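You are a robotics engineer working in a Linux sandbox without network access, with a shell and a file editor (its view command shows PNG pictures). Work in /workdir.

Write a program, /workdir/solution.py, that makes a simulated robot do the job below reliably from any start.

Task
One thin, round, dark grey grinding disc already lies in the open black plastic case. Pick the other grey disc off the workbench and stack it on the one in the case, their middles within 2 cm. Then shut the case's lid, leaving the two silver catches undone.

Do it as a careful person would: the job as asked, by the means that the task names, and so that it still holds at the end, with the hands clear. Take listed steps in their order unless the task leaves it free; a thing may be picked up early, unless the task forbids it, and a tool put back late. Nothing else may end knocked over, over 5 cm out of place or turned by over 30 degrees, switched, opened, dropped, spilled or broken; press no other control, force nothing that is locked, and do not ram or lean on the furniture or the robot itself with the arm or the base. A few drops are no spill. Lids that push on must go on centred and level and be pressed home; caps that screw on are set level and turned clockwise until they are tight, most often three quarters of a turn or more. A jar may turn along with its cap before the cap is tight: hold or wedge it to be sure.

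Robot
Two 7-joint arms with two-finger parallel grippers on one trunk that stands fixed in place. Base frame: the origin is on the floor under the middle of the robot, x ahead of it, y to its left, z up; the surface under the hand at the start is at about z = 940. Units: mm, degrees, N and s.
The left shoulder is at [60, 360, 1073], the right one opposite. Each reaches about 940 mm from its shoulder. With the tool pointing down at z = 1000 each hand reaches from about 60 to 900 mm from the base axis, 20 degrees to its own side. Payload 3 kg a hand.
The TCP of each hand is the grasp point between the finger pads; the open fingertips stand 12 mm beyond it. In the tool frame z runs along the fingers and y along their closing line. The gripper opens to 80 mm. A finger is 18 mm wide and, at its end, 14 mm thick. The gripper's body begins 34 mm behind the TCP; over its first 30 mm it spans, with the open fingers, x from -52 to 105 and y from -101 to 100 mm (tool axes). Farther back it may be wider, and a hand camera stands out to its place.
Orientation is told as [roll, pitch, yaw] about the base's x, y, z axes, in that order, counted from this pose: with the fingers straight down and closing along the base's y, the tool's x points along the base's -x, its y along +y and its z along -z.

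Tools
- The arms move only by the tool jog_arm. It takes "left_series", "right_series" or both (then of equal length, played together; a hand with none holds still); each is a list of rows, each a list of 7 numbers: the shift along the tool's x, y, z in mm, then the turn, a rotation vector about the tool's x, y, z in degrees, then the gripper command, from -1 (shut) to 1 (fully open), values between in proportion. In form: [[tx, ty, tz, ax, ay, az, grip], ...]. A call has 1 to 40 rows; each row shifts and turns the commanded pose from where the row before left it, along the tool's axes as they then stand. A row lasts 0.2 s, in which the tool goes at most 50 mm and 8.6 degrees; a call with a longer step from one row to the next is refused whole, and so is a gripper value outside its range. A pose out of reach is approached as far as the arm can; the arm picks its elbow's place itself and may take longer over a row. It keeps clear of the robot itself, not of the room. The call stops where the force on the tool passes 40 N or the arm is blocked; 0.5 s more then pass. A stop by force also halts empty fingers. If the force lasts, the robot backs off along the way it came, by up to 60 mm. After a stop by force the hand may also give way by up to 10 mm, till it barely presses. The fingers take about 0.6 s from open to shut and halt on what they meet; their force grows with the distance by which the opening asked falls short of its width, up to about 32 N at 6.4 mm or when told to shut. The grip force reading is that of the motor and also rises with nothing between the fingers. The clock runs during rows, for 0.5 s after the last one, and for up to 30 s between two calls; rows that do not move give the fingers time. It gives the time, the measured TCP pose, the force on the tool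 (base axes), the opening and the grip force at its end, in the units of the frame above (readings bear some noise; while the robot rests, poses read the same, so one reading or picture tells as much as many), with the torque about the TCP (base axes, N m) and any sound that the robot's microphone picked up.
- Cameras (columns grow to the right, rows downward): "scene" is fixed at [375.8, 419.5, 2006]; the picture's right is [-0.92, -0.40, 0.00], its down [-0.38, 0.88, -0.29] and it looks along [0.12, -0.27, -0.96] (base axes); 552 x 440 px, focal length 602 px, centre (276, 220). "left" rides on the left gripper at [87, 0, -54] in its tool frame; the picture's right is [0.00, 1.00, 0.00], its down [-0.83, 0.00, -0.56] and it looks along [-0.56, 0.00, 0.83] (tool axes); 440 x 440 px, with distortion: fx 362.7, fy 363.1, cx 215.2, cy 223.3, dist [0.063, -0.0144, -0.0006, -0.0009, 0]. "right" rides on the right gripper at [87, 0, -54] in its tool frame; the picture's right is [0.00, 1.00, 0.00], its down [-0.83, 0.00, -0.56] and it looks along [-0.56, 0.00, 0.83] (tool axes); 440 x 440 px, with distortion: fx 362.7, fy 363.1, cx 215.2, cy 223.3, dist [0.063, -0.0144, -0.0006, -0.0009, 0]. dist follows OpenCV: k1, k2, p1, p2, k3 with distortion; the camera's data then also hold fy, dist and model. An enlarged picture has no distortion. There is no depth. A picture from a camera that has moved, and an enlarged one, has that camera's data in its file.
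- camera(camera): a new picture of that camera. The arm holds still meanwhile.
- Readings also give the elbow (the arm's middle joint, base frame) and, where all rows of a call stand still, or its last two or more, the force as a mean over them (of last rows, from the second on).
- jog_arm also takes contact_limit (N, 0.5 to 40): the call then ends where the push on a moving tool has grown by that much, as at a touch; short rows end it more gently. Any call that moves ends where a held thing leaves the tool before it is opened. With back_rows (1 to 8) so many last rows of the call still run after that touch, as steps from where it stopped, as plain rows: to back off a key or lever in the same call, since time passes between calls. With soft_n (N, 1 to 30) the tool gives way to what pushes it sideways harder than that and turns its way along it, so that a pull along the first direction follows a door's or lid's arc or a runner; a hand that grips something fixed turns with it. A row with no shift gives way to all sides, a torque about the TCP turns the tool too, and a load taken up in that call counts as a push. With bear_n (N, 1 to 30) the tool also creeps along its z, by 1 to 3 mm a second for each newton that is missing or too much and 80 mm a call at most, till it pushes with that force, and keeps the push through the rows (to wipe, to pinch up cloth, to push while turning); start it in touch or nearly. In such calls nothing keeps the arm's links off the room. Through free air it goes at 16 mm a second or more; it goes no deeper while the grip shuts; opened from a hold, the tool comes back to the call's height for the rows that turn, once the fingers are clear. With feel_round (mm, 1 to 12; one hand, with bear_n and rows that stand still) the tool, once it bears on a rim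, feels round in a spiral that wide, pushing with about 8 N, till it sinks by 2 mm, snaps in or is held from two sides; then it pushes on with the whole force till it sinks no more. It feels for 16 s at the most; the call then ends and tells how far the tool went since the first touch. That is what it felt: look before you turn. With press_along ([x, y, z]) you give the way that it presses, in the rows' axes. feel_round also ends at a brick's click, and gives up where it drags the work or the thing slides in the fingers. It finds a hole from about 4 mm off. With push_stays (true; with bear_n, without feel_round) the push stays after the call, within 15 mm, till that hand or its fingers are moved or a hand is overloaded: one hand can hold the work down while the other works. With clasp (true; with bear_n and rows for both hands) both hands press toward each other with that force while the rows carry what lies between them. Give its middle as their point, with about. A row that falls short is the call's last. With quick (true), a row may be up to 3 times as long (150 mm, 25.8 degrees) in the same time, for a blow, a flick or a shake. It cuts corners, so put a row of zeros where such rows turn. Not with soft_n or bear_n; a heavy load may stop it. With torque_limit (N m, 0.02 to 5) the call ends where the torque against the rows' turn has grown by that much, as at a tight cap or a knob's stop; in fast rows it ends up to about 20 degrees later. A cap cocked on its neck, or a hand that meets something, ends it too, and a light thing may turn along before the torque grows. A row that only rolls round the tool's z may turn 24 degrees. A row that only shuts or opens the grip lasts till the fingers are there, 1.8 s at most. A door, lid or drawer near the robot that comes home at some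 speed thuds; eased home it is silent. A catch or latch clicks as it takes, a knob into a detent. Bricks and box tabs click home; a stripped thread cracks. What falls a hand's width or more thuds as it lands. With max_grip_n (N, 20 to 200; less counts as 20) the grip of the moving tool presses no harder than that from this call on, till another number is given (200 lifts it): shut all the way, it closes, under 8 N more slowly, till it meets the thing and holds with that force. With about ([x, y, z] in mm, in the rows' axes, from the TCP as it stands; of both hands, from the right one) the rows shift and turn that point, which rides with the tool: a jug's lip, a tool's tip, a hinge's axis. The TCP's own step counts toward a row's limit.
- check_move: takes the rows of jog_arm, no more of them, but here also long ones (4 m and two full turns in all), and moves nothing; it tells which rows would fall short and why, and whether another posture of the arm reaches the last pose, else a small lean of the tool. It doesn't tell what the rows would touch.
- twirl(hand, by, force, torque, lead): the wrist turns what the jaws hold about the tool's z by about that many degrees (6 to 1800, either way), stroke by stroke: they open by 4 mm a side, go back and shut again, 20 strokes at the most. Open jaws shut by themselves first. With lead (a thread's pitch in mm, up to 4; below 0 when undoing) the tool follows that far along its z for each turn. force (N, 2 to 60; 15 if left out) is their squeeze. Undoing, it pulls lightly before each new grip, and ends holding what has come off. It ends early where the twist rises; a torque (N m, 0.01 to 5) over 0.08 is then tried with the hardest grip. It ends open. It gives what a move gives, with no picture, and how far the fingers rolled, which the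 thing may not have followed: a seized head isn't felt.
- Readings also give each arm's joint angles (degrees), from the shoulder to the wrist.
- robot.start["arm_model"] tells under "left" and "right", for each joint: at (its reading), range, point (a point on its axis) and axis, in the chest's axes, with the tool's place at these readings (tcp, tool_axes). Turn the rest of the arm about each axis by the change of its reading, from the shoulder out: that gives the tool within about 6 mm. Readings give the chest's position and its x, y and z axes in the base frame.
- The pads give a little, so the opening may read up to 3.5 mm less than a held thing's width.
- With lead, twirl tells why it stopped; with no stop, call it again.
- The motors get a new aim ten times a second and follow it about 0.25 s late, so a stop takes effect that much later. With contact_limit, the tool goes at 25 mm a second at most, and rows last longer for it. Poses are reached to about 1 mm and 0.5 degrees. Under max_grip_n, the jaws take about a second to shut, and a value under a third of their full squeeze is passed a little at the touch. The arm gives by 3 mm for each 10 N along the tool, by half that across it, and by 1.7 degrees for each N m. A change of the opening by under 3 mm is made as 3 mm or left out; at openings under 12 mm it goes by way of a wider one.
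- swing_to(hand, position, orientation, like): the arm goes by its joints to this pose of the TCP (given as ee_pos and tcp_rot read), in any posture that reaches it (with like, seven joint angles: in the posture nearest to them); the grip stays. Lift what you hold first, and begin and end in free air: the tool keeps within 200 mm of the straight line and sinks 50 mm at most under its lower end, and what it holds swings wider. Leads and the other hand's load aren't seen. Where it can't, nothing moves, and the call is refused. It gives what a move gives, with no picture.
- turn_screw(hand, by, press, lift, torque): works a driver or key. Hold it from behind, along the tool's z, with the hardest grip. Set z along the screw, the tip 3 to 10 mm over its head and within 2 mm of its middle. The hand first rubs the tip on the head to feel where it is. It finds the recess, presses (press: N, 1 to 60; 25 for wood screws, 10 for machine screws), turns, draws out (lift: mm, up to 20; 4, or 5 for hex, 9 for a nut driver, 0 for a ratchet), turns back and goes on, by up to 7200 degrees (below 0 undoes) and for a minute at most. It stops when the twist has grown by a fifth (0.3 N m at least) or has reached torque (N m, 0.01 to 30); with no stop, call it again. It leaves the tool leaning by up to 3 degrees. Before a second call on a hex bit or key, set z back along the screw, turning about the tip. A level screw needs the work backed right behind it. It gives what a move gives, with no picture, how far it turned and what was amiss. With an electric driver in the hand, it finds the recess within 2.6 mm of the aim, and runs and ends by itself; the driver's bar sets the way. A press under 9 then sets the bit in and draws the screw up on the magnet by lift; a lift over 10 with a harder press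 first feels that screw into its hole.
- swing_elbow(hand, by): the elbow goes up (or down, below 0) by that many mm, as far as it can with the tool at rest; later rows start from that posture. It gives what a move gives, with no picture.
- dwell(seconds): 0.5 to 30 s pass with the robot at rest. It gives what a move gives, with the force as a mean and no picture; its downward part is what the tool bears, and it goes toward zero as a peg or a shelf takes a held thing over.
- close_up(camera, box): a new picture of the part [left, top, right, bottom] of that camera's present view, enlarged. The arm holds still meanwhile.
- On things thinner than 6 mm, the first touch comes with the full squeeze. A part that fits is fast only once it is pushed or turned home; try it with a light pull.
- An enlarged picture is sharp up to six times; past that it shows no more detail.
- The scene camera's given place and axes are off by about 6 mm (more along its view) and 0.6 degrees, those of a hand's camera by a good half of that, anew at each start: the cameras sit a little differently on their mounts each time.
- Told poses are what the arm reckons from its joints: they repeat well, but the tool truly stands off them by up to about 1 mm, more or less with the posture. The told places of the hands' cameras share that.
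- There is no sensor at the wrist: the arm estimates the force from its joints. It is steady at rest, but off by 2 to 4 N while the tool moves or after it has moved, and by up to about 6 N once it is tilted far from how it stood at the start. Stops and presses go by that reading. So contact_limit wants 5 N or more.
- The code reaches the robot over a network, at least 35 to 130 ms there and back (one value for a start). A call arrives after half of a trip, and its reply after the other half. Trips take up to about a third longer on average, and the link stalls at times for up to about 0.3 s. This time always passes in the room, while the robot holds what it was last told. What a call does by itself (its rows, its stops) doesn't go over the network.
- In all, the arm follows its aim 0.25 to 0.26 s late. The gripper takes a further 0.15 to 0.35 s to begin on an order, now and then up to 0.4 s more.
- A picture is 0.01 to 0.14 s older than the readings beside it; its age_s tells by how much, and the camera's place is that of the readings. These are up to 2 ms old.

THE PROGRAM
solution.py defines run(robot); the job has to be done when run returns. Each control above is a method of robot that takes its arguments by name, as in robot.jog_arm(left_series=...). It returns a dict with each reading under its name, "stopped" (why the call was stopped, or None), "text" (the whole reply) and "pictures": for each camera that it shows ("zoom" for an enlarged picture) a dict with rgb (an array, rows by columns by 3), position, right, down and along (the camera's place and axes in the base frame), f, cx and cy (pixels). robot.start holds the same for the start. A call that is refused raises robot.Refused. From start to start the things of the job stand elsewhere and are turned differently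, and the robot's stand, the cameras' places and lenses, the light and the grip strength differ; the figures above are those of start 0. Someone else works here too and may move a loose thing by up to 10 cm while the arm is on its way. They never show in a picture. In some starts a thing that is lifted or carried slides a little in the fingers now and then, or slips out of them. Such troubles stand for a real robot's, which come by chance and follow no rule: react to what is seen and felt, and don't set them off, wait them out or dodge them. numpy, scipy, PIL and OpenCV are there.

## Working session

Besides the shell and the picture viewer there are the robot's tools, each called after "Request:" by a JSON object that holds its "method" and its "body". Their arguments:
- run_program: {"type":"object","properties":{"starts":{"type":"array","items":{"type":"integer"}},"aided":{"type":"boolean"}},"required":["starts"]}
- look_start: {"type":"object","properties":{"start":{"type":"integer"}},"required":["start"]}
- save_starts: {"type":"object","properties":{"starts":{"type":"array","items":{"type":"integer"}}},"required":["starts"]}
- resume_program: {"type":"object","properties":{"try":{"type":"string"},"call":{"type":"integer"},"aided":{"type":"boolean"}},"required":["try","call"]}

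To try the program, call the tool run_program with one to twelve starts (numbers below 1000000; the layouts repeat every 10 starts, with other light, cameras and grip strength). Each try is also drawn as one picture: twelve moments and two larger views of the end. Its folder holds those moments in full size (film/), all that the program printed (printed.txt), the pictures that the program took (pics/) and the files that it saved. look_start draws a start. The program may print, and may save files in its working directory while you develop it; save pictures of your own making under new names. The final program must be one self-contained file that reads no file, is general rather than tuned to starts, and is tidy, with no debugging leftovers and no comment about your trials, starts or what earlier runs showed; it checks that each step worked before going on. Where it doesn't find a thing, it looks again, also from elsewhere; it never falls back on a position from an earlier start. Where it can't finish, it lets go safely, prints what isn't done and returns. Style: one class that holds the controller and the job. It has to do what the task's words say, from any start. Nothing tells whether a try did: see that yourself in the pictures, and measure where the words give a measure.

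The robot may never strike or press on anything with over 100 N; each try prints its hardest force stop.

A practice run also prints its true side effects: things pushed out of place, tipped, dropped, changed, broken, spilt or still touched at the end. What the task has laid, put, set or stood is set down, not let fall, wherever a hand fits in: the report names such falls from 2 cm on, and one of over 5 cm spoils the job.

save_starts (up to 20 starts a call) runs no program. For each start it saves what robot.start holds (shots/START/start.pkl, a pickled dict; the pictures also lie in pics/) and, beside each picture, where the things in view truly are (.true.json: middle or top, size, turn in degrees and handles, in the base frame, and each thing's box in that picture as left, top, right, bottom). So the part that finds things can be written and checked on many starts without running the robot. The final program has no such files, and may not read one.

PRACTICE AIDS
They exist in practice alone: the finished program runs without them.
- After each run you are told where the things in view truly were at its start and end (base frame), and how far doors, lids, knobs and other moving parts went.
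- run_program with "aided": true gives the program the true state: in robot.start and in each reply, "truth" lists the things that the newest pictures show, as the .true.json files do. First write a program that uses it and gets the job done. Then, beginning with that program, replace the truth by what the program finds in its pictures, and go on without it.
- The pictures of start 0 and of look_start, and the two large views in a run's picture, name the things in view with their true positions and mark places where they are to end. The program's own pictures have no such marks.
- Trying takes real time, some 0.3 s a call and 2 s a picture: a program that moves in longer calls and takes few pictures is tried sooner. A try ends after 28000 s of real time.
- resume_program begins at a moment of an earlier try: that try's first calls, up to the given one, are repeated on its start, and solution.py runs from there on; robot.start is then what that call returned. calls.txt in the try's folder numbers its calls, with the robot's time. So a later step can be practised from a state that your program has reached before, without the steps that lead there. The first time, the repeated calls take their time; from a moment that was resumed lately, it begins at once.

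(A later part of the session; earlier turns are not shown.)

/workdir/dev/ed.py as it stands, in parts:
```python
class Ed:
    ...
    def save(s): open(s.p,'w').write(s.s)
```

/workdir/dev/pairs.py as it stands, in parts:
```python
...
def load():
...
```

View /workdir/v.png

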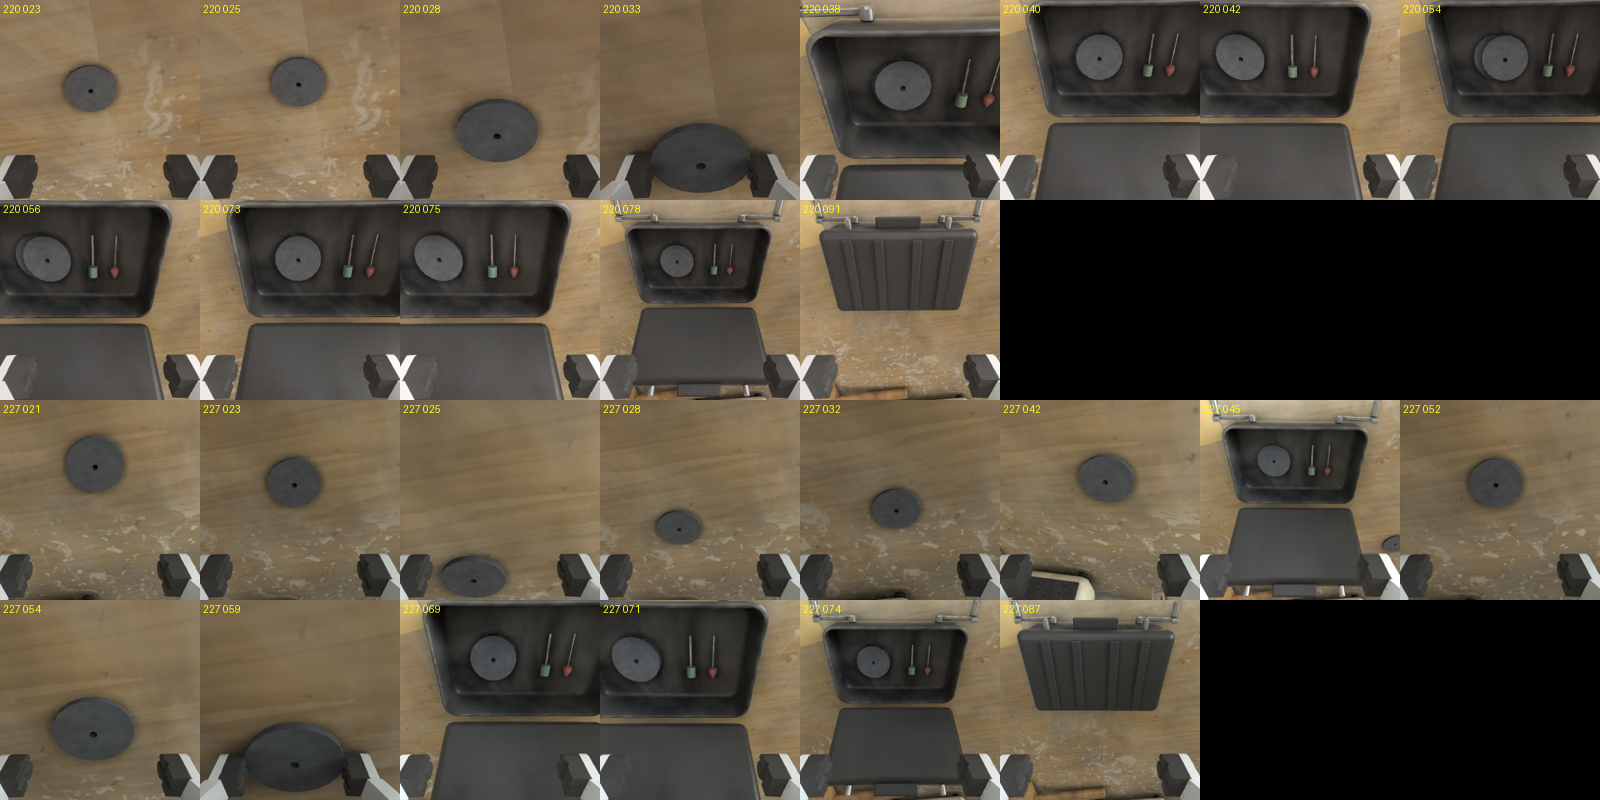

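Request:
{"method": "run_program", "body": {"starts": [50310,61421,72532,83643,94754,105865,216976,327087,438198,549209]}}

```text
start 50310: the program ran to its end; ended at 84 s after 48 calls; force stops 0; side effects: none; picture: runs/043_start50310/film.png
truly, at the start (base frame, mm): grinding disc middle [660.0, 464.0, 942.0], turned 163.0 degrees; grinding disc middle [495.0, 95.0, 946.0], turned 180.0 degrees; bit case lid middle [599.0, 117.0, 1054.0], turned to 110.0 degrees (shut 0.0, open 110.0); right catch of the bit case middle [408.0, 48.0, 970.0], turned to 70.0 degrees (shut 0.0, open 70.0); brown paper middle [412.0, -80.0, 941.0], its own corners [[446.0, 23.0, 940.0], [361.0, 16.0, 940.0], [378.0, -183.0, 940.0], [463.0, -176.0, 940.0]], 100% lying open; bit case middle [500.0, 135.0, 967.0], turned -100.0 degrees; grinding point middle [504.0, 165.0, 951.0], turned -10.0 degrees; grinding point middle [509.0, 194.0, 951.0], turned -10.0 degrees; left catch of the bit case middle [444.0, 248.0, 970.0], turned to 70.0 degrees (shut 0.0, open 70.0); rag middle [571.0, -297.0, 954.0], its own corners [[580.0, -276.0, 941.0], [489.0, -247.0, 941.0], [577.0, -404.0, 941.0], [700.0, -310.0, 941.0]], 27% lying open
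truly, at the end (base frame, mm): grinding disc middle [496.0, 94.0, 951.0], turned 162.0 degrees; bit case lid middle [499.0, 135.0, 1009.0], turned to -0.0 degrees (shut 0.0, open 110.0); bit case middle [500.0, 135.0, 967.0], turned -100.0 degrees; left catch of the bit case middle [444.0, 248.0, 970.0], turned to 70.0 degrees (shut 0.0, open 70.0); right catch of the bit case middle [408.0, 48.0, 970.0], turned to 70.0 degrees (shut 0.0, open 70.0); rag middle [571.0, -297.0, 954.0], its own corners [[580.0, -276.0, 941.0], [489.0, -247.0, 941.0], [577.0, -404.0, 941.0], [700.0, -310.0, 941.0]], 27% lying open; brown paper middle [412.0, -80.0, 941.0], its own corners [[446.0, 23.0, 940.0], [361.0, 16.0, 940.0], [378.0, -183.0, 940.0], [463.0, -176.0, 940.0]], 100% lying open; squeeze bottle middle [675.0, -570.0, 1060.0], turned -180.0 degrees
truly, parts that move: bit case lid turns from 0 (shut) to 110 (open) degrees: 110 at the start, -0 to 110 on the way, -0 at the end; right catch of the bit case turns from 0 (shut) to 70 (open) degrees: 70 at the start, 70 to 70 on the way, 70 at the end; left catch of the bit case turns from 0 (shut) to 70 (open) degrees: 70 at the start, 70 to 70 on the way, 70 at the end; radio volume knob turns from 0 (shut) to 270 (open) degrees: 0 at the start, 0 to 0 on the way, 0 at the end; radio tuning knob turns from 0 (shut) to 270 (open) degrees: 0 at the start, 0 to 0 on the way, 0 at the end
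Done: the disc is stacked and the lid is shut.

start 61421: the program ran to its end; ended at 90 s after 55 calls; force stops 0; side effects: none; picture: runs/043_start61421/film.png
truly, at the start (base frame, mm): grinding disc middle [598.0, 312.0, 942.0], turned 115.0 degrees; grinding disc middle [445.0, 95.0, 946.0], turned 180.0 degrees; bit case lid middle [549.0, 117.0, 1054.0], turned to 110.0 degrees (shut 0.0, open 110.0); left catch of the bit case middle [394.0, 248.0, 970.0], turned to 70.0 degrees (shut 0.0, open 70.0); right catch of the bit case middle [358.0, 48.0, 970.0], turned to 70.0 degrees (shut 0.0, open 70.0); brown paper middle [362.0, -80.0, 941.0], its own corners [[396.0, 23.0, 940.0], [311.0, 16.0, 940.0], [328.0, -183.0, 940.0], [413.0, -176.0, 940.0]], 100% lying open; bit case middle [450.0, 135.0, 967.0], turned -100.0 degrees; grinding point middle [459.0, 194.0, 951.0], turned -10.0 degrees; grinding point middle [454.0, 165.0, 951.0], turned -10.0 degrees; rag middle [521.0, -297.0, 954.0], its own corners [[530.0, -276.0, 941.0], [439.0, -247.0, 941.0], [527.0, -404.0, 941.0], [650.0, -310.0, 941.0]], 27% lying open
truly, at the end (base frame, mm): grinding disc middle [445.0, 93.0, 951.0], turned 180.0 degrees; bit case lid middle [449.0, 135.0, 1009.0], turned to -0.0 degrees (shut 0.0, open 110.0); bit case middle [450.0, 135.0, 967.0], turned -100.0 degrees; right catch of the bit case middle [358.0, 48.0, 970.0], turned to 70.0 degrees (shut 0.0, open 70.0); left catch of the bit case middle [394.0, 248.0, 970.0], turned to 70.0 degrees (shut 0.0, open 70.0); brown paper middle [362.0, -80.0, 941.0], its own corners [[396.0, 23.0, 940.0], [311.0, 16.0, 940.0], [328.0, -183.0, 940.0], [413.0, -176.0, 940.0]], 100%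 lying open; rag middle [521.0, -297.0, 954.0], its own corners [[530.0, -276.0, 941.0], [439.0, -247.0, 941.0], [527.0, -404.0, 941.0], [650.0, -310.0, 941.0]], 27% lying open; squeeze bottle middle [625.0, -570.0, 1060.0], turned -180.0 degrees
truly, parts that move: bit case lid turns from 0 (shut) to 110 (open) degrees: 110 at the start, -0 to 110 on the way, -0 at the end; left catch of the bit case turns from 0 (shut) to 70 (open) degrees: 70 at the start, 70 to 70 on the way, 70 at the end; right catch of the bit case turns from 0 (shut) to 70 (open) degrees: 70 at the start, 70 to 70 on the way, 70 at the end; radio volume knob turns from 0 (shut) to 270 (open) degrees: 0 at the start, 0 to 0 on the way, 0 at the end; radio tuning knob turns from 0 (shut) to 270 (open) degrees: 0 at the start, 0 to 0 on the way, 0 at the end
Done: the disc is stacked and the lid is shut.

start 72532: the program ran to its end; ended at 85 s after 50 calls; force stops 0; side effects: none; picture: runs/043_start72532/film.png
truly, at the start (base frame, mm): grinding disc middle [750.0, 594.0, 942.0], turned -104.0 degrees; grinding disc middle [545.0, 145.0, 946.0], turned 180.0 degrees; bit case lid middle [649.0, 167.0, 1054.0], turned to 110.0 degrees (shut 0.0, open 110.0); brown paper middle [462.0, -30.0, 941.0], its own corners [[496.0, 73.0, 940.0], [411.0, 66.0, 940.0], [428.0, -133.0, 940.0], [513.0, -126.0, 940.0]], 100% lying open; right catch of the bit case middle [458.0, 98.0, 970.0], turned to 70.0 degrees (shut 0.0, open 70.0); left catch of the bit case middle [494.0, 298.0, 970.0], turned to 70.0 degrees (shut 0.0, open 70.0); bit case middle [550.0, 185.0, 967.0], turned -100.0 degrees; rag middle [621.0, -247.0, 954.0], its own corners [[630.0, -226.0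, 941.0], [539.0, -197.0, 941.0], [627.0, -354.0, 941.0], [750.0, -260.0, 941.0]], 27% lying open; grinding point middle [559.0, 244.0, 951.0], turned -10.0 degrees; grinding point middle [554.0, 215.0, 951.0], turned -10.0 degrees
truly, at the end (base frame, mm): grinding disc middle [545.0, 146.0, 951.0], turned -104.0 degrees; bit case lid middle [549.0, 185.0, 1009.0], turned to -0.0 degrees (shut 0.0, open 110.0); bit case middle [550.0, 185.0, 967.0], turned -100.0 degrees; right catch of the bit case middle [458.0, 98.0, 970.0], turned to 70.0 degrees (shut 0.0, open 70.0); left catch of the bit case middle [494.0, 298.0, 970.0], turned to 70.0 degrees (shut 0.0, open 70.0); brown paper middle [462.0, -30.0, 941.0], its own corners [[496.0, 73.0, 940.0], [411.0, 66.0, 940.0], [428.0, -133.0, 940.0], [513.0, -126.0, 940.0]], 100% lying open; rag middle [621.0, -247.0, 954.0], its own corners [[630.0, -226.0, 941.0], [539.0, -197.0, 941.0], [627.0, -354.0, 941.0], [750.0, -260.0, 941.0]], 27% lying open; squeeze bottle middle [725.0, -520.0, 1060.0], turned -180.0 degrees
truly, parts that move: bit case lid turns from 0 (shut) to 110 (open) degrees: 110 at the start, -0 to 110 on the way, -0 at the end; right catch of the bit case turns from 0 (shut) to 70 (open) degrees: 70 at the start, 70 to 70 on the way, 70 at the end; left catch of the bit case turns from 0 (shut) to 70 (open) degrees: 70 at the start, 70 to 70 on the way, 70 at the end; radio volume knob turns from 0 (shut) to 270 (open) degrees: 0 at the start, 0 to 0 on the way, 0 at the end; radio tuning knob turns from 0 (shut) to 270 (open) degrees: 0 at the start, 0 to 0 on the way, 0 at the end
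Done: the disc is stacked and the lid is shut.

start 83643: the program ran to its end; ended at 103 s after 65 calls; force stops 0; side effects: none; picture: runs/043_start83643/film.png
truly, at the start (base frame, mm): grinding disc middle [588.0, 352.0, 942.0], turned -19.0 degrees; grinding disc middle [495.0, 45.0, 946.0], turned 180.0 degrees; bit case lid middle [599.0, 67.0, 1054.0], turned to 110.0 degrees (shut 0.0, open 110.0); left catch of the bit case middle [444.0, 198.0, 970.0], turned to 70.0 degrees (shut 0.0, open 70.0); right catch of the bit case middle [408.0, -2.0, 970.0], turned to 70.0 degrees (shut 0.0, open 70.0); brown paper middle [412.0, -130.0, 941.0], its own corners [[446.0, -27.0, 940.0], [361.0, -34.0, 940.0], [378.0, -233.0, 940.0], [463.0, -226.0, 940.0]], 100% lying open; bit case middle [500.0, 85.0, 967.0], turned -100.0 degrees; grinding point middle [509.0, 144.0, 951.0], turned -10.0 degrees; grinding point middle [504.0, 115.0, 951.0], turned -10.0 degrees; rag middle [571.0, -347.0, 954.0], its own corners [[580.0, -326.0, 941.0], [488.0, -297.0, 941.0], [577.0, -455.0, 941.0], [700.0, -360.0, 941.0]], 27% lying open
truly, at the end (base frame, mm): grinding disc middle [492.0, 46.0, 951.0], turned 22.0 degrees; bit case lid middle [500.0, 85.0, 1009.0], turned to -0.0 degrees (shut 0.0, open 110.0); bit case middle [501.0, 85.0, 967.0], turned -100.0 degrees; right catch of the bit case middle [408.0, -2.0, 970.0], turned to 70.0 degrees (shut 0.0, open 70.0); left catch of the bit case middle [445.0, 198.0, 970.0], turned to 70.0 degrees (shut 0.0, open 70.0); rag middle [571.0, -347.0, 954.0], its own corners [[580.0, -326.0, 941.0], [488.0, -297.0, 941.0], [577.0, -455.0, 941.0], [700.0, -360.0, 941.0]], 27% lying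 open; brown paper middle [412.0, -130.0, 941.0], its own corners [[446.0, -27.0, 940.0], [361.0, -34.0, 940.0], [378.0, -233.0, 940.0], [463.0, -226.0, 940.0]], 100% lying open
truly, parts that move: bit case lid turns from 0 (shut) to 110 (open) degrees: 110 at the start, -0 to 110 on the way, -0 at the end; left catch of the bit case turns from 0 (shut) to 70 (open) degrees: 70 at the start, 70 to 70 on the way, 70 at the end; right catch of the bit case turns from 0 (shut) to 70 (open) degrees: 70 at the start, 70 to 70 on the way, 70 at the end; radio volume knob turns from 0 (shut) to 270 (open) degrees: 0 at the start, 0 to 0 on the way, 0 at the end; radio tuning knob turns from 0 (shut) to 270 (open) degrees: 0 at the start, 0 to 0 on the way, 0 at the end
Done: the disc is stacked and the lid is shut.

start 94754: the program ran to its end; ended at 80 s after 48 calls; force stops 0; side effects: none; picture: runs/043_start94754/film.png
truly, at the start (base frame, mm): grinding disc middle [521.0, 316.0, 942.0], turned 79.0 degrees; grinding disc middle [445.0, 95.0, 946.0], turned 180.0 degrees; bit case lid middle [549.0, 117.0, 1054.0], turned to 110.0 degrees (shut 0.0, open 110.0); right catch of the bit case middle [358.0, 48.0, 970.0], turned to 70.0 degrees (shut 0.0, open 70.0); left catch of the bit case middle [394.0, 248.0, 970.0], turned to 70.0 degrees (shut 0.0, open 70.0); bit case middle [450.0, 135.0, 967.0], turned -100.0 degrees; brown paper middle [362.0, -80.0, 941.0], its own corners [[396.0, 23.0, 940.0], [311.0, 16.0, 940.0], [328.0, -183.0, 940.0], [413.0, -176.0, 940.0]], 100% lying open; grinding point middle [454.0, 165.0, 951.0], turned -10.0 degrees; grinding point middle [459.0, 194.0, 951.0], turned -10.0 degrees; rag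 middle [521.0, -297.0, 954.0], its own corners [[530.0, -276.0, 941.0], [439.0, -247.0, 941.0], [527.0, -404.0, 941.0], [650.0, -310.0, 941.0]], 27% lying open
truly, at the end (base frame, mm): grinding disc middle [446.0, 93.0, 951.0], turned 159.0 degrees; bit case lid middle [449.0, 135.0, 1009.0], turned to -0.0 degrees (shut 0.0, open 110.0); bit case middle [450.0, 135.0, 967.0], turned -100.0 degrees; right catch of the bit case middle [358.0, 48.0, 970.0], turned to 70.0 degrees (shut 0.0, open 70.0); left catch of the bit case middle [393.0, 248.0, 970.0], turned to 70.0 degrees (shut 0.0, open 70.0); rag middle [521.0, -297.0, 954.0], its own corners [[530.0, -276.0, 941.0], [439.0, -247.0, 941.0], [527.0, -404.0, 941.0], [650.0, -310.0, 941.0]], 27% lying open; brown paper middle [362.0, -80.0, 941.0], its own corners [[396.0, 23.0, 940.0], [311.0, 16.0, 940.0], [328.0, -183.0, 940.0], [413.0, -176.0, 940.0]], 100% lying open; squeeze bottle middle [625.0, -570.0, 1060.0], turned -180.0 degrees
truly, parts that move: bit case lid turns from 0 (shut) to 110 (open) degrees: 110 at the start, -0 to 110 on the way, -0 at the end; right catch of the bit case turns from 0 (shut) to 70 (open) degrees: 70 at the start, 70 to 70 on the way, 70 at the end; left catch of the bit case turns from 0 (shut) to 70 (open) degrees: 70 at the start, 70 to 70 on the way, 70 at the end; radio volume knob turns from 0 (shut) to 270 (open) degrees: 0 at the start, 0 to 0 on the way, 0 at the end; radio tuning knob turns from 0 (shut) to 270 (open) degrees: 0 at the start, 0 to 0 on the way, 0 at the end
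Done: the disc is stacked and the lid is shut.

start 105865: the program ran to its end; ended at 81 s after 47 calls; force stops 0; side effects: none; picture: runs/043_start105865/film.png
truly, at the start (base frame, mm): grinding disc middle [713.0, 404.0, 942.0], turned 140.0 degrees; grinding disc middle [445.0, 145.0, 946.0], turned 180.0 degrees; bit case lid middle [549.0, 167.0, 1054.0], turned to 110.0 degrees (shut 0.0, open 110.0); right catch of the bit case middle [358.0, 98.0, 970.0], turned to 70.0 degrees (shut 0.0, open 70.0); left catch of the bit case middle [394.0, 298.0, 970.0], turned to 70.0 degrees (shut 0.0, open 70.0); brown paper middle [362.0, -30.0, 941.0], its own corners [[396.0, 73.0, 940.0], [311.0, 66.0, 940.0], [328.0, -133.0, 940.0], [413.0, -126.0, 940.0]], 100% lying open; bit case middle [450.0, 185.0, 967.0], turned -100.0 degrees; grinding point middle [454.0, 215.0, 951.0], turned -10.0 degrees; grinding point middle [459.0, 244.0, 951.0], turned -10.0 degrees; rag middle [521.0, -247.0, 954.0], its own corners [[530.0, -226.0, 941.0], [439.0, -197.0, 941.0], [527.0, -354.0, 941.0], [650.0, -260.0, 941.0]], 27% lying open
truly, at the end (base frame, mm): grinding disc middle [445.0, 145.0, 951.0], turned 140.0 degrees; bit case lid middle [449.0, 185.0, 1009.0], turned to -0.0 degrees (shut 0.0, open 110.0); bit case middle [450.0, 185.0, 967.0], turned -100.0 degrees; left catch of the bit case middle [394.0, 298.0, 970.0], turned to 70.0 degrees (shut 0.0, open 70.0); right catch of the bit case middle [358.0, 98.0, 970.0], turned to 70.0 degrees (shut 0.0, open 70.0); rag middle [521.0, -247.0, 954.0], its own corners [[530.0, -226.0, 941.0], [439.0, -197.0, 941.0], [527.0, -354.0, 941.0], [650.0, -260.0, 941.0]],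 27% lying open; brown paper middle [362.0, -30.0, 941.0], its own corners [[396.0, 73.0, 940.0], [311.0, 66.0, 940.0], [328.0, -133.0, 940.0], [413.0, -126.0, 940.0]], 100% lying open; squeeze bottle middle [625.0, -520.0, 1060.0], turned -180.0 degrees
truly, parts that move: bit case lid turns from 0 (shut) to 110 (open) degrees: 110 at the start, -0 to 110 on the way, -0 at the end; right catch of the bit case turns from 0 (shut) to 70 (open) degrees: 70 at the start, 70 to 70 on the way, 70 at the end; left catch of the bit case turns from 0 (shut) to 70 (open) degrees: 70 at the start, 70 to 70 on the way, 70 at the end; radio volume knob turns from 0 (shut) to 270 (open) degrees: 0 at the start, 0 to 0 on the way, 0 at the end; radio tuning knob turns from 0 (shut) to 270 (open) degrees: 0 at the start, 0 to 0 on the way, 0 at the end
Done: the disc is stacked and the lid is shut.

start 216976: the program ran to its end; ended at 79 s after 50 calls; force stops 0; side effects: none; picture: runs/043_start216976/film.png
truly, at the start (base frame, mm): grinding disc middle [528.0, 480.0, 942.0], turned -103.0 degrees; grinding disc middle [495.0, 95.0, 946.0], turned 180.0 degrees; bit case lid middle [599.0, 117.0, 1054.0], turned to 110.0 degrees (shut 0.0, open 110.0); right catch of the bit case middle [408.0, 48.0, 970.0], turned to 70.0 degrees (shut 0.0, open 70.0); bit case middle [500.0, 135.0, 967.0], turned -100.0 degrees; brown paper middle [412.0, -80.0, 941.0], its own corners [[446.0, 23.0, 940.0], [361.0, 16.0, 940.0], [378.0, -183.0, 940.0], [463.0, -176.0, 940.0]], 100% lying open; grinding point middle [504.0, 165.0, 951.0], turned -10.0 degrees; grinding point middle [509.0, 194.0, 951.0], turned -10.0 degrees; left catch of the bit case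 middle [444.0, 248.0, 970.0], turned to 70.0 degrees (shut 0.0, open 70.0); rag middle [571.0, -297.0, 954.0], its own corners [[580.0, -276.0, 941.0], [488.0, -247.0, 941.0], [577.0, -405.0, 941.0], [700.0, -310.0, 941.0]], 27% lying open
truly, at the end (base frame, mm): grinding disc middle [497.0, 94.0, 951.0], turned -102.0 degrees; bit case lid middle [499.0, 135.0, 1009.0], turned to -0.0 degrees (shut 0.0, open 110.0); bit case middle [500.0, 135.0, 967.0], turned -100.0 degrees; left catch of the bit case middle [444.0, 248.0, 970.0], turned to 70.0 degrees (shut 0.0, open 70.0); right catch of the bit case middle [408.0, 48.0, 970.0], turned to 70.0 degrees (shut 0.0, open 70.0); rag middle [571.0, -297.0, 954.0], its own corners [[580.0, -276.0, 941.0], [488.0, -247.0, 941.0], [577.0, -405.0, 941.0], [700.0, -310.0, 941.0]], 27% lying open; brown paper middle [412.0, -80.0, 941.0], its own corners [[446.0, 23.0, 940.0], [361.0, 16.0, 940.0], [378.0, -183.0, 940.0], [463.0, -176.0, 940.0]], 100% lying open; squeeze bottle middle [675.0, -570.0, 1060.0], turned 180.0 degrees
truly, parts that move: bit case lid turns from 0 (shut) to 110 (open) degrees: 110 at the start, -0 to 110 on the way, -0 at the end; right catch of the bit case turns from 0 (shut) to 70 (open) degrees: 70 at the start, 70 to 70 on the way, 70 at the end; left catch of the bit case turns from 0 (shut) to 70 (open) degrees: 70 at the start, 70 to 70 on the way, 70 at the end; radio volume knob turns from 0 (shut) to 270 (open) degrees: 0 at the start, 0 to 0 on the way, 0 at the end; radio tuning knob turns from 0 (shut) to 270 (open) degrees: 0 at the start, 0 to 0 on the way, 0 at the end
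Done: the disc is stacked and the lid is shut.

start 327087: the program ran to its end; ended at 124 s after 72 calls; force stops 0; side effects: none; picture: runs/043_start327087/film.png
truly, at the start (base frame, mm): grinding disc middle [803.0, 317.0, 942.0], turned 131.0 degrees; grinding disc middle [545.0, 95.0, 946.0], turned 180.0 degrees; bit case lid middle [649.0, 117.0, 1054.0], turned to 110.0 degrees (shut 0.0, open 110.0); left catch of the bit case middle [494.0, 248.0, 970.0], turned to 70.0 degrees (shut 0.0, open 70.0); right catch of the bit case middle [458.0, 48.0, 970.0], turned to 70.0 degrees (shut 0.0, open 70.0); brown paper middle [462.0, -80.0, 941.0], its own corners [[496.0, 23.0, 940.0], [411.0, 16.0, 940.0], [428.0, -183.0, 940.0], [513.0, -176.0, 940.0]], 100% lying open; grinding point middle [559.0, 194.0, 951.0], turned -10.0 degrees; bit case middle [550.0, 135.0, 967.0], turned -100.0 degrees; grinding point middle [554.0, 165.0, 951.0], turned -10.0 degrees
truly, at the end (base frame, mm): grinding disc middle [543.0, 93.0, 951.0], turned 124.0 degrees; bit case lid middle [549.0, 134.0, 1009.0], turned to -0.0 degrees (shut 0.0, open 110.0); bit case middle [550.0, 134.0, 967.0], turned -100.0 degrees; right catch of the bit case middle [458.0, 47.0, 970.0], turned to 70.0 degrees (shut 0.0, open 70.0); left catch of the bit case middle [494.0, 248.0, 970.0], turned to 70.0 degrees (shut 0.0, open 70.0); brown paper middle [462.0, -80.0, 941.0], its own corners [[496.0, 23.0, 940.0], [411.0, 16.0, 940.0], [428.0, -183.0, 940.0], [513.0, -176.0, 940.0]], 100% lying open; rag middle [621.0, -297.0, 954.0], its own corners [[630.0, -276.0, 941.0], [539.0, -247.0, 941.0], [627.0, -404.0, 941.0], [750.0, -310.0, 941.0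]], 27% lying open
truly, parts that move: bit case lid turns from 0 (shut) to 110 (open) degrees: 110 at the start, -0 to 110 on the way, -0 at the end; left catch of the bit case turns from 0 (shut) to 70 (open) degrees: 70 at the start, 70 to 70 on the way, 70 at the end; right catch of the bit case turns from 0 (shut) to 70 (open) degrees: 70 at the start, 70 to 70 on the way, 70 at the end; radio volume knob turns from 0 (shut) to 270 (open) degrees: 0 at the start, 0 to 0 on the way, 0 at the end; radio tuning knob turns from 0 (shut) to 270 (open) degrees: 0 at the start, 0 to 0 on the way, 0 at the end
Done: the disc is stacked and the lid is shut.

start 438198: the program ran to its end; ended at 85 s after 50 calls; force stops 0; side effects: none; picture: runs/043_start438198/film.png
truly, at the start (base frame, mm): grinding disc middle [705.0, 423.0, 942.0], turned -4.0 degrees; grinding disc middle [445.0, 95.0, 946.0], turned 180.0 degrees; bit case lid middle [549.0, 117.0, 1054.0], turned to 110.0 degrees (shut 0.0, open 110.0); right catch of the bit case middle [358.0, 48.0, 970.0], turned to 70.0 degrees (shut 0.0, open 70.0); left catch of the bit case middle [394.0, 248.0, 970.0], turned to 70.0 degrees (shut 0.0, open 70.0); bit case middle [450.0, 135.0, 967.0], turned -100.0 degrees; brown paper middle [362.0, -80.0, 941.0], its own corners [[396.0, 23.0, 940.0], [311.0, 16.0, 940.0], [328.0, -183.0, 940.0], [413.0, -176.0, 940.0]], 100% lying open; grinding point middle [454.0, 165.0, 951.0], turned -10.0 degrees; grinding point middle [459.0, 194.0, 951.0], turned -10.0 degrees; rag middle [521.0, -297.0, 954.0], its own corners [[530.0, -276.0, 941.0], [439.0, -247.0, 941.0], [527.0, -404.0, 941.0], [650.0, -310.0, 941.0]], 27% lying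 open
truly, at the end (base frame, mm): grinding disc middle [444.0, 96.0, 951.0], turned -4.0 degrees; bit case lid middle [449.0, 135.0, 1009.0], turned to -0.0 degrees (shut 0.0, open 110.0); bit case middle [450.0, 135.0, 967.0], turned -100.0 degrees; right catch of the bit case middle [358.0, 48.0, 970.0], turned to 70.0 degrees (shut 0.0, open 70.0); left catch of the bit case middle [394.0, 248.0, 970.0], turned to 70.0 degrees (shut 0.0, open 70.0); rag middle [521.0, -297.0, 954.0], its own corners [[530.0, -276.0, 941.0], [439.0, -247.0, 941.0], [527.0, -404.0, 941.0], [650.0, -310.0, 941.0]], 27% lying open; brown paper middle [362.0, -80.0, 941.0], its own corners [[396.0, 23.0, 940.0], [311.0, 16.0, 940.0], [328.0, -183.0, 940.0], [413.0, -176.0, 940.0]], 100% lying open; squeeze bottle middle [625.0, -570.0, 1060.0], turned -180.0 degrees
truly, parts that move: bit case lid turns from 0 (shut) to 110 (open) degrees: 110 at the start, -0 to 110 on the way, -0 at the end; right catch of the bit case turns from 0 (shut) to 70 (open) degrees: 70 at the start, 70 to 70 on the way, 70 at the end; left catch of the bit case turns from 0 (shut) to 70 (open) degrees: 70 at the start, 70 to 70 on the way, 70 at the end; radio volume knob turns from 0 (shut) to 270 (open) degrees: 0 at the start, 0 to 0 on the way, 0 at the end; radio tuning knob turns from 0 (shut) to 270 (open) degrees: 0 at the start, 0 to 0 on the way, 0 at the end
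Done: the disc is stacked and the lid is shut.

start 549209: the program ran to its end; ended at 82 s after 47 calls; force stops 0; side effects: none; picture: runs/043_start549209/film.png
truly, at the start (base frame, mm): grinding disc middle [489.0, 652.0, 942.0], turned -89.0 degrees; grinding disc middle [445.0, 145.0, 946.0], turned 180.0 degrees; bit case lid middle [550.0, 167.0, 1054.0], turned to 110.0 degrees (shut 0.0, open 110.0); right catch of the bit case middle [358.0, 98.0, 970.0], turned to 70.0 degrees (shut 0.0, open 70.0); bit case middle [450.0, 185.0, 967.0], turned -100.0 degrees; brown paper middle [362.0, -30.0, 941.0], its own corners [[396.0, 73.0, 940.0], [311.0, 66.0, 940.0], [328.0, -133.0, 940.0], [413.0, -126.0, 940.0]], 100% lying open; grinding point middle [454.0, 215.0, 951.0], turned -10.0 degrees; left catch of the bit case middle [394.0, 298.0, 970.0], turned to 70.0 degrees (shut 0.0, open 70.0); grinding point middle [459.0, 244.0, 951.0], turned -10.0 degrees
truly, at the end (base frame, mm): grinding disc middle [443.0, 145.0, 951.0], turned -89.0 degrees; bit case lid middle [449.0, 185.0, 1009.0], turned to -0.0 degrees (shut 0.0, open 110.0); bit case middle [450.0, 185.0, 967.0], turned -100.0 degrees; right catch of the bit case middle [358.0, 98.0, 970.0], turned to 70.0 degrees (shut 0.0, open 70.0); left catch of the bit case middle [394.0, 298.0, 970.0], turned to 70.0 degrees (shut 0.0, open 70.0); brown paper middle [362.0, -30.0, 941.0], its own corners [[396.0, 73.0, 940.0], [311.0, 66.0, 940.0], [328.0, -133.0, 940.0], [413.0, -126.0, 940.0]], 100% lying open; rag middle [521.0, -247.0, 954.0], its own corners [[530.0, -226.0, 941.0], [438.0, -197.0, 941.0], [527.0, -355.0, 941.0], [650.0, -260.0, 941.0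]], 27% lying open; squeeze bottle middle [625.0, -520.0, 1060.0], turned 180.0 degrees
truly, parts that move: bit case lid turns from 0 (shut) to 110 (open) degrees: 110 at the start, -0 to 110 on the way, -0 at the end; right catch of the bit case turns from 0 (shut) to 70 (open) degrees: 70 at the start, 70 to 70 on the way, 70 at the end; left catch of the bit case turns from 0 (shut) to 70 (open) degrees: 70 at the start, 70 to 70 on the way, 70 at the end; radio volume knob turns from 0 (shut) to 270 (open) degrees: 0 at the start, 0 to 0 on the way, 0 at the end; radio tuning knob turns from 0 (shut) to 270 (open) degrees: 0 at the start, 0 to 0 on the way, 0 at the end
Done: the disc is stacked and the lid is shut.
```

```bash
cd /workdir && python - <<'E'
import json,glob
from PIL import Image, ImageDraw
S=[50310, 61421, 72532, 83643, 94754, 105865, 216976, 327087, 438198, 549209]
for s in S:
    fs=sorted(glob.glob(f'runs/043_start{s}/pics/*left.json'))[1:]
    print(s,[round(json.load(open(f))['position'][2]-994) for f in fs])
W=160
im=Image.new('RGB',(10*W,5*W))
def put(f,s,c,r):
    t=Image.open(f).resize((W,W)); ImageDraw.Draw(t).text((3,3),f'{s} {f[-12:-9]}',fill=(255,255,0)); im.paste(t,(c*W,r*W))
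for k,s in enumerate((61421,83643,327087)):
    for i,f in enumerate(sorted(glob.glob(f'runs/043_start{s}/pics/*left.png'))[5:-3][:10]): put(f,s,i,k)
for i,s in enumerate(S):
    fs=sorted(glob.glob(f'runs/043_start{s}/pics/*left.png')); put(fs[-4],s,i,3); put(fs[-1],s,i,4)
im.save('v.png')
E
cmp solution.py dev/job.py && cmp solution.py runs/043_start549209/solution.py && echo "final file is the tested one"; grep -n "open(\|truth\|print(" solution.py
```

```text
50310 [169, 168, 248, 113, 37, 10, 168, 168, 248, 248]
61421 [169, 168, 248, 113, 114, 36, 113, 112, 37, 11, 169, 169, 248, 248]
72532 [168, 169, 248, 113, 113, 36, 12, 169, 167, 249, 249]
83643 [169, 168, 249, 114, 115, 36, 113, 116, 35, 112, 113, 37, 12, 169, 169, 248, 249]
94754 [168, 169, 249, 114, 113, 38, 11, 168, 169, 248, 249]
105865 [169, 168, 248, 113, 113, 37, 10, 168, 169, 248, 248]
216976 [168, 169, 249, 113, 114, 36, 11, 168, 168, 248, 248]
327087 [168, 168, 248, 113, 114, 36, 114, 113, 90, 248, 113, 36, 11, 168, 168, 248, 248]
438198 [168, 168, 248, 112, 114, 36, 10, 168, 168, 248, 249]
549209 [167, 169, 248, 113, 112, 37, 11, 168, 168, 248, 249]
final file is the tested one
825:                print(f'Trying again: {mishap}.')
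838:            print('Done: the disc is stacked and the lid is shut.')
841:            print(f'Not done: {to_do}; {reason}.')
```

View /workdir/v.png

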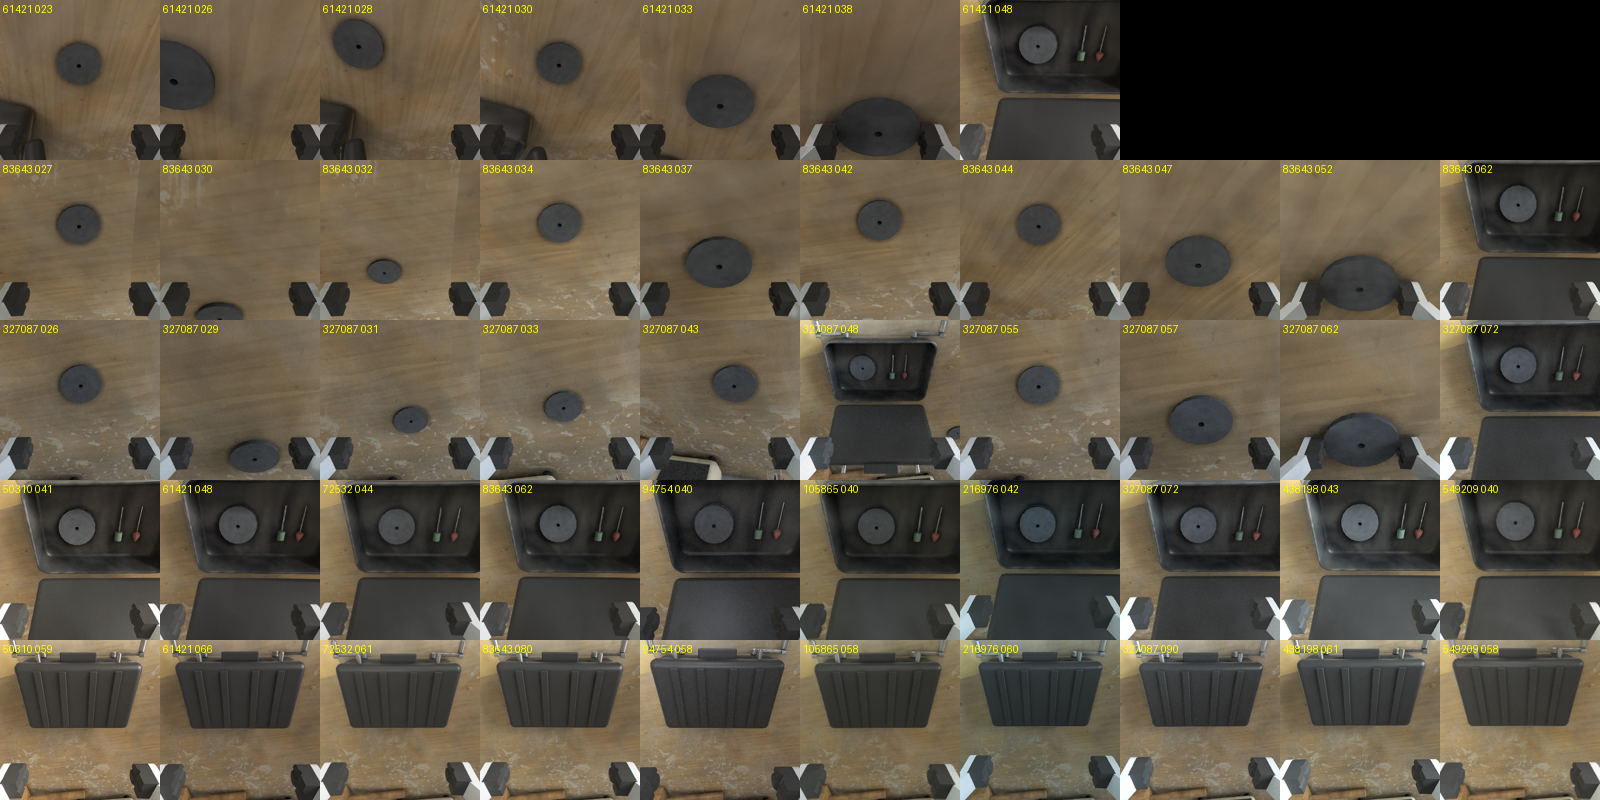

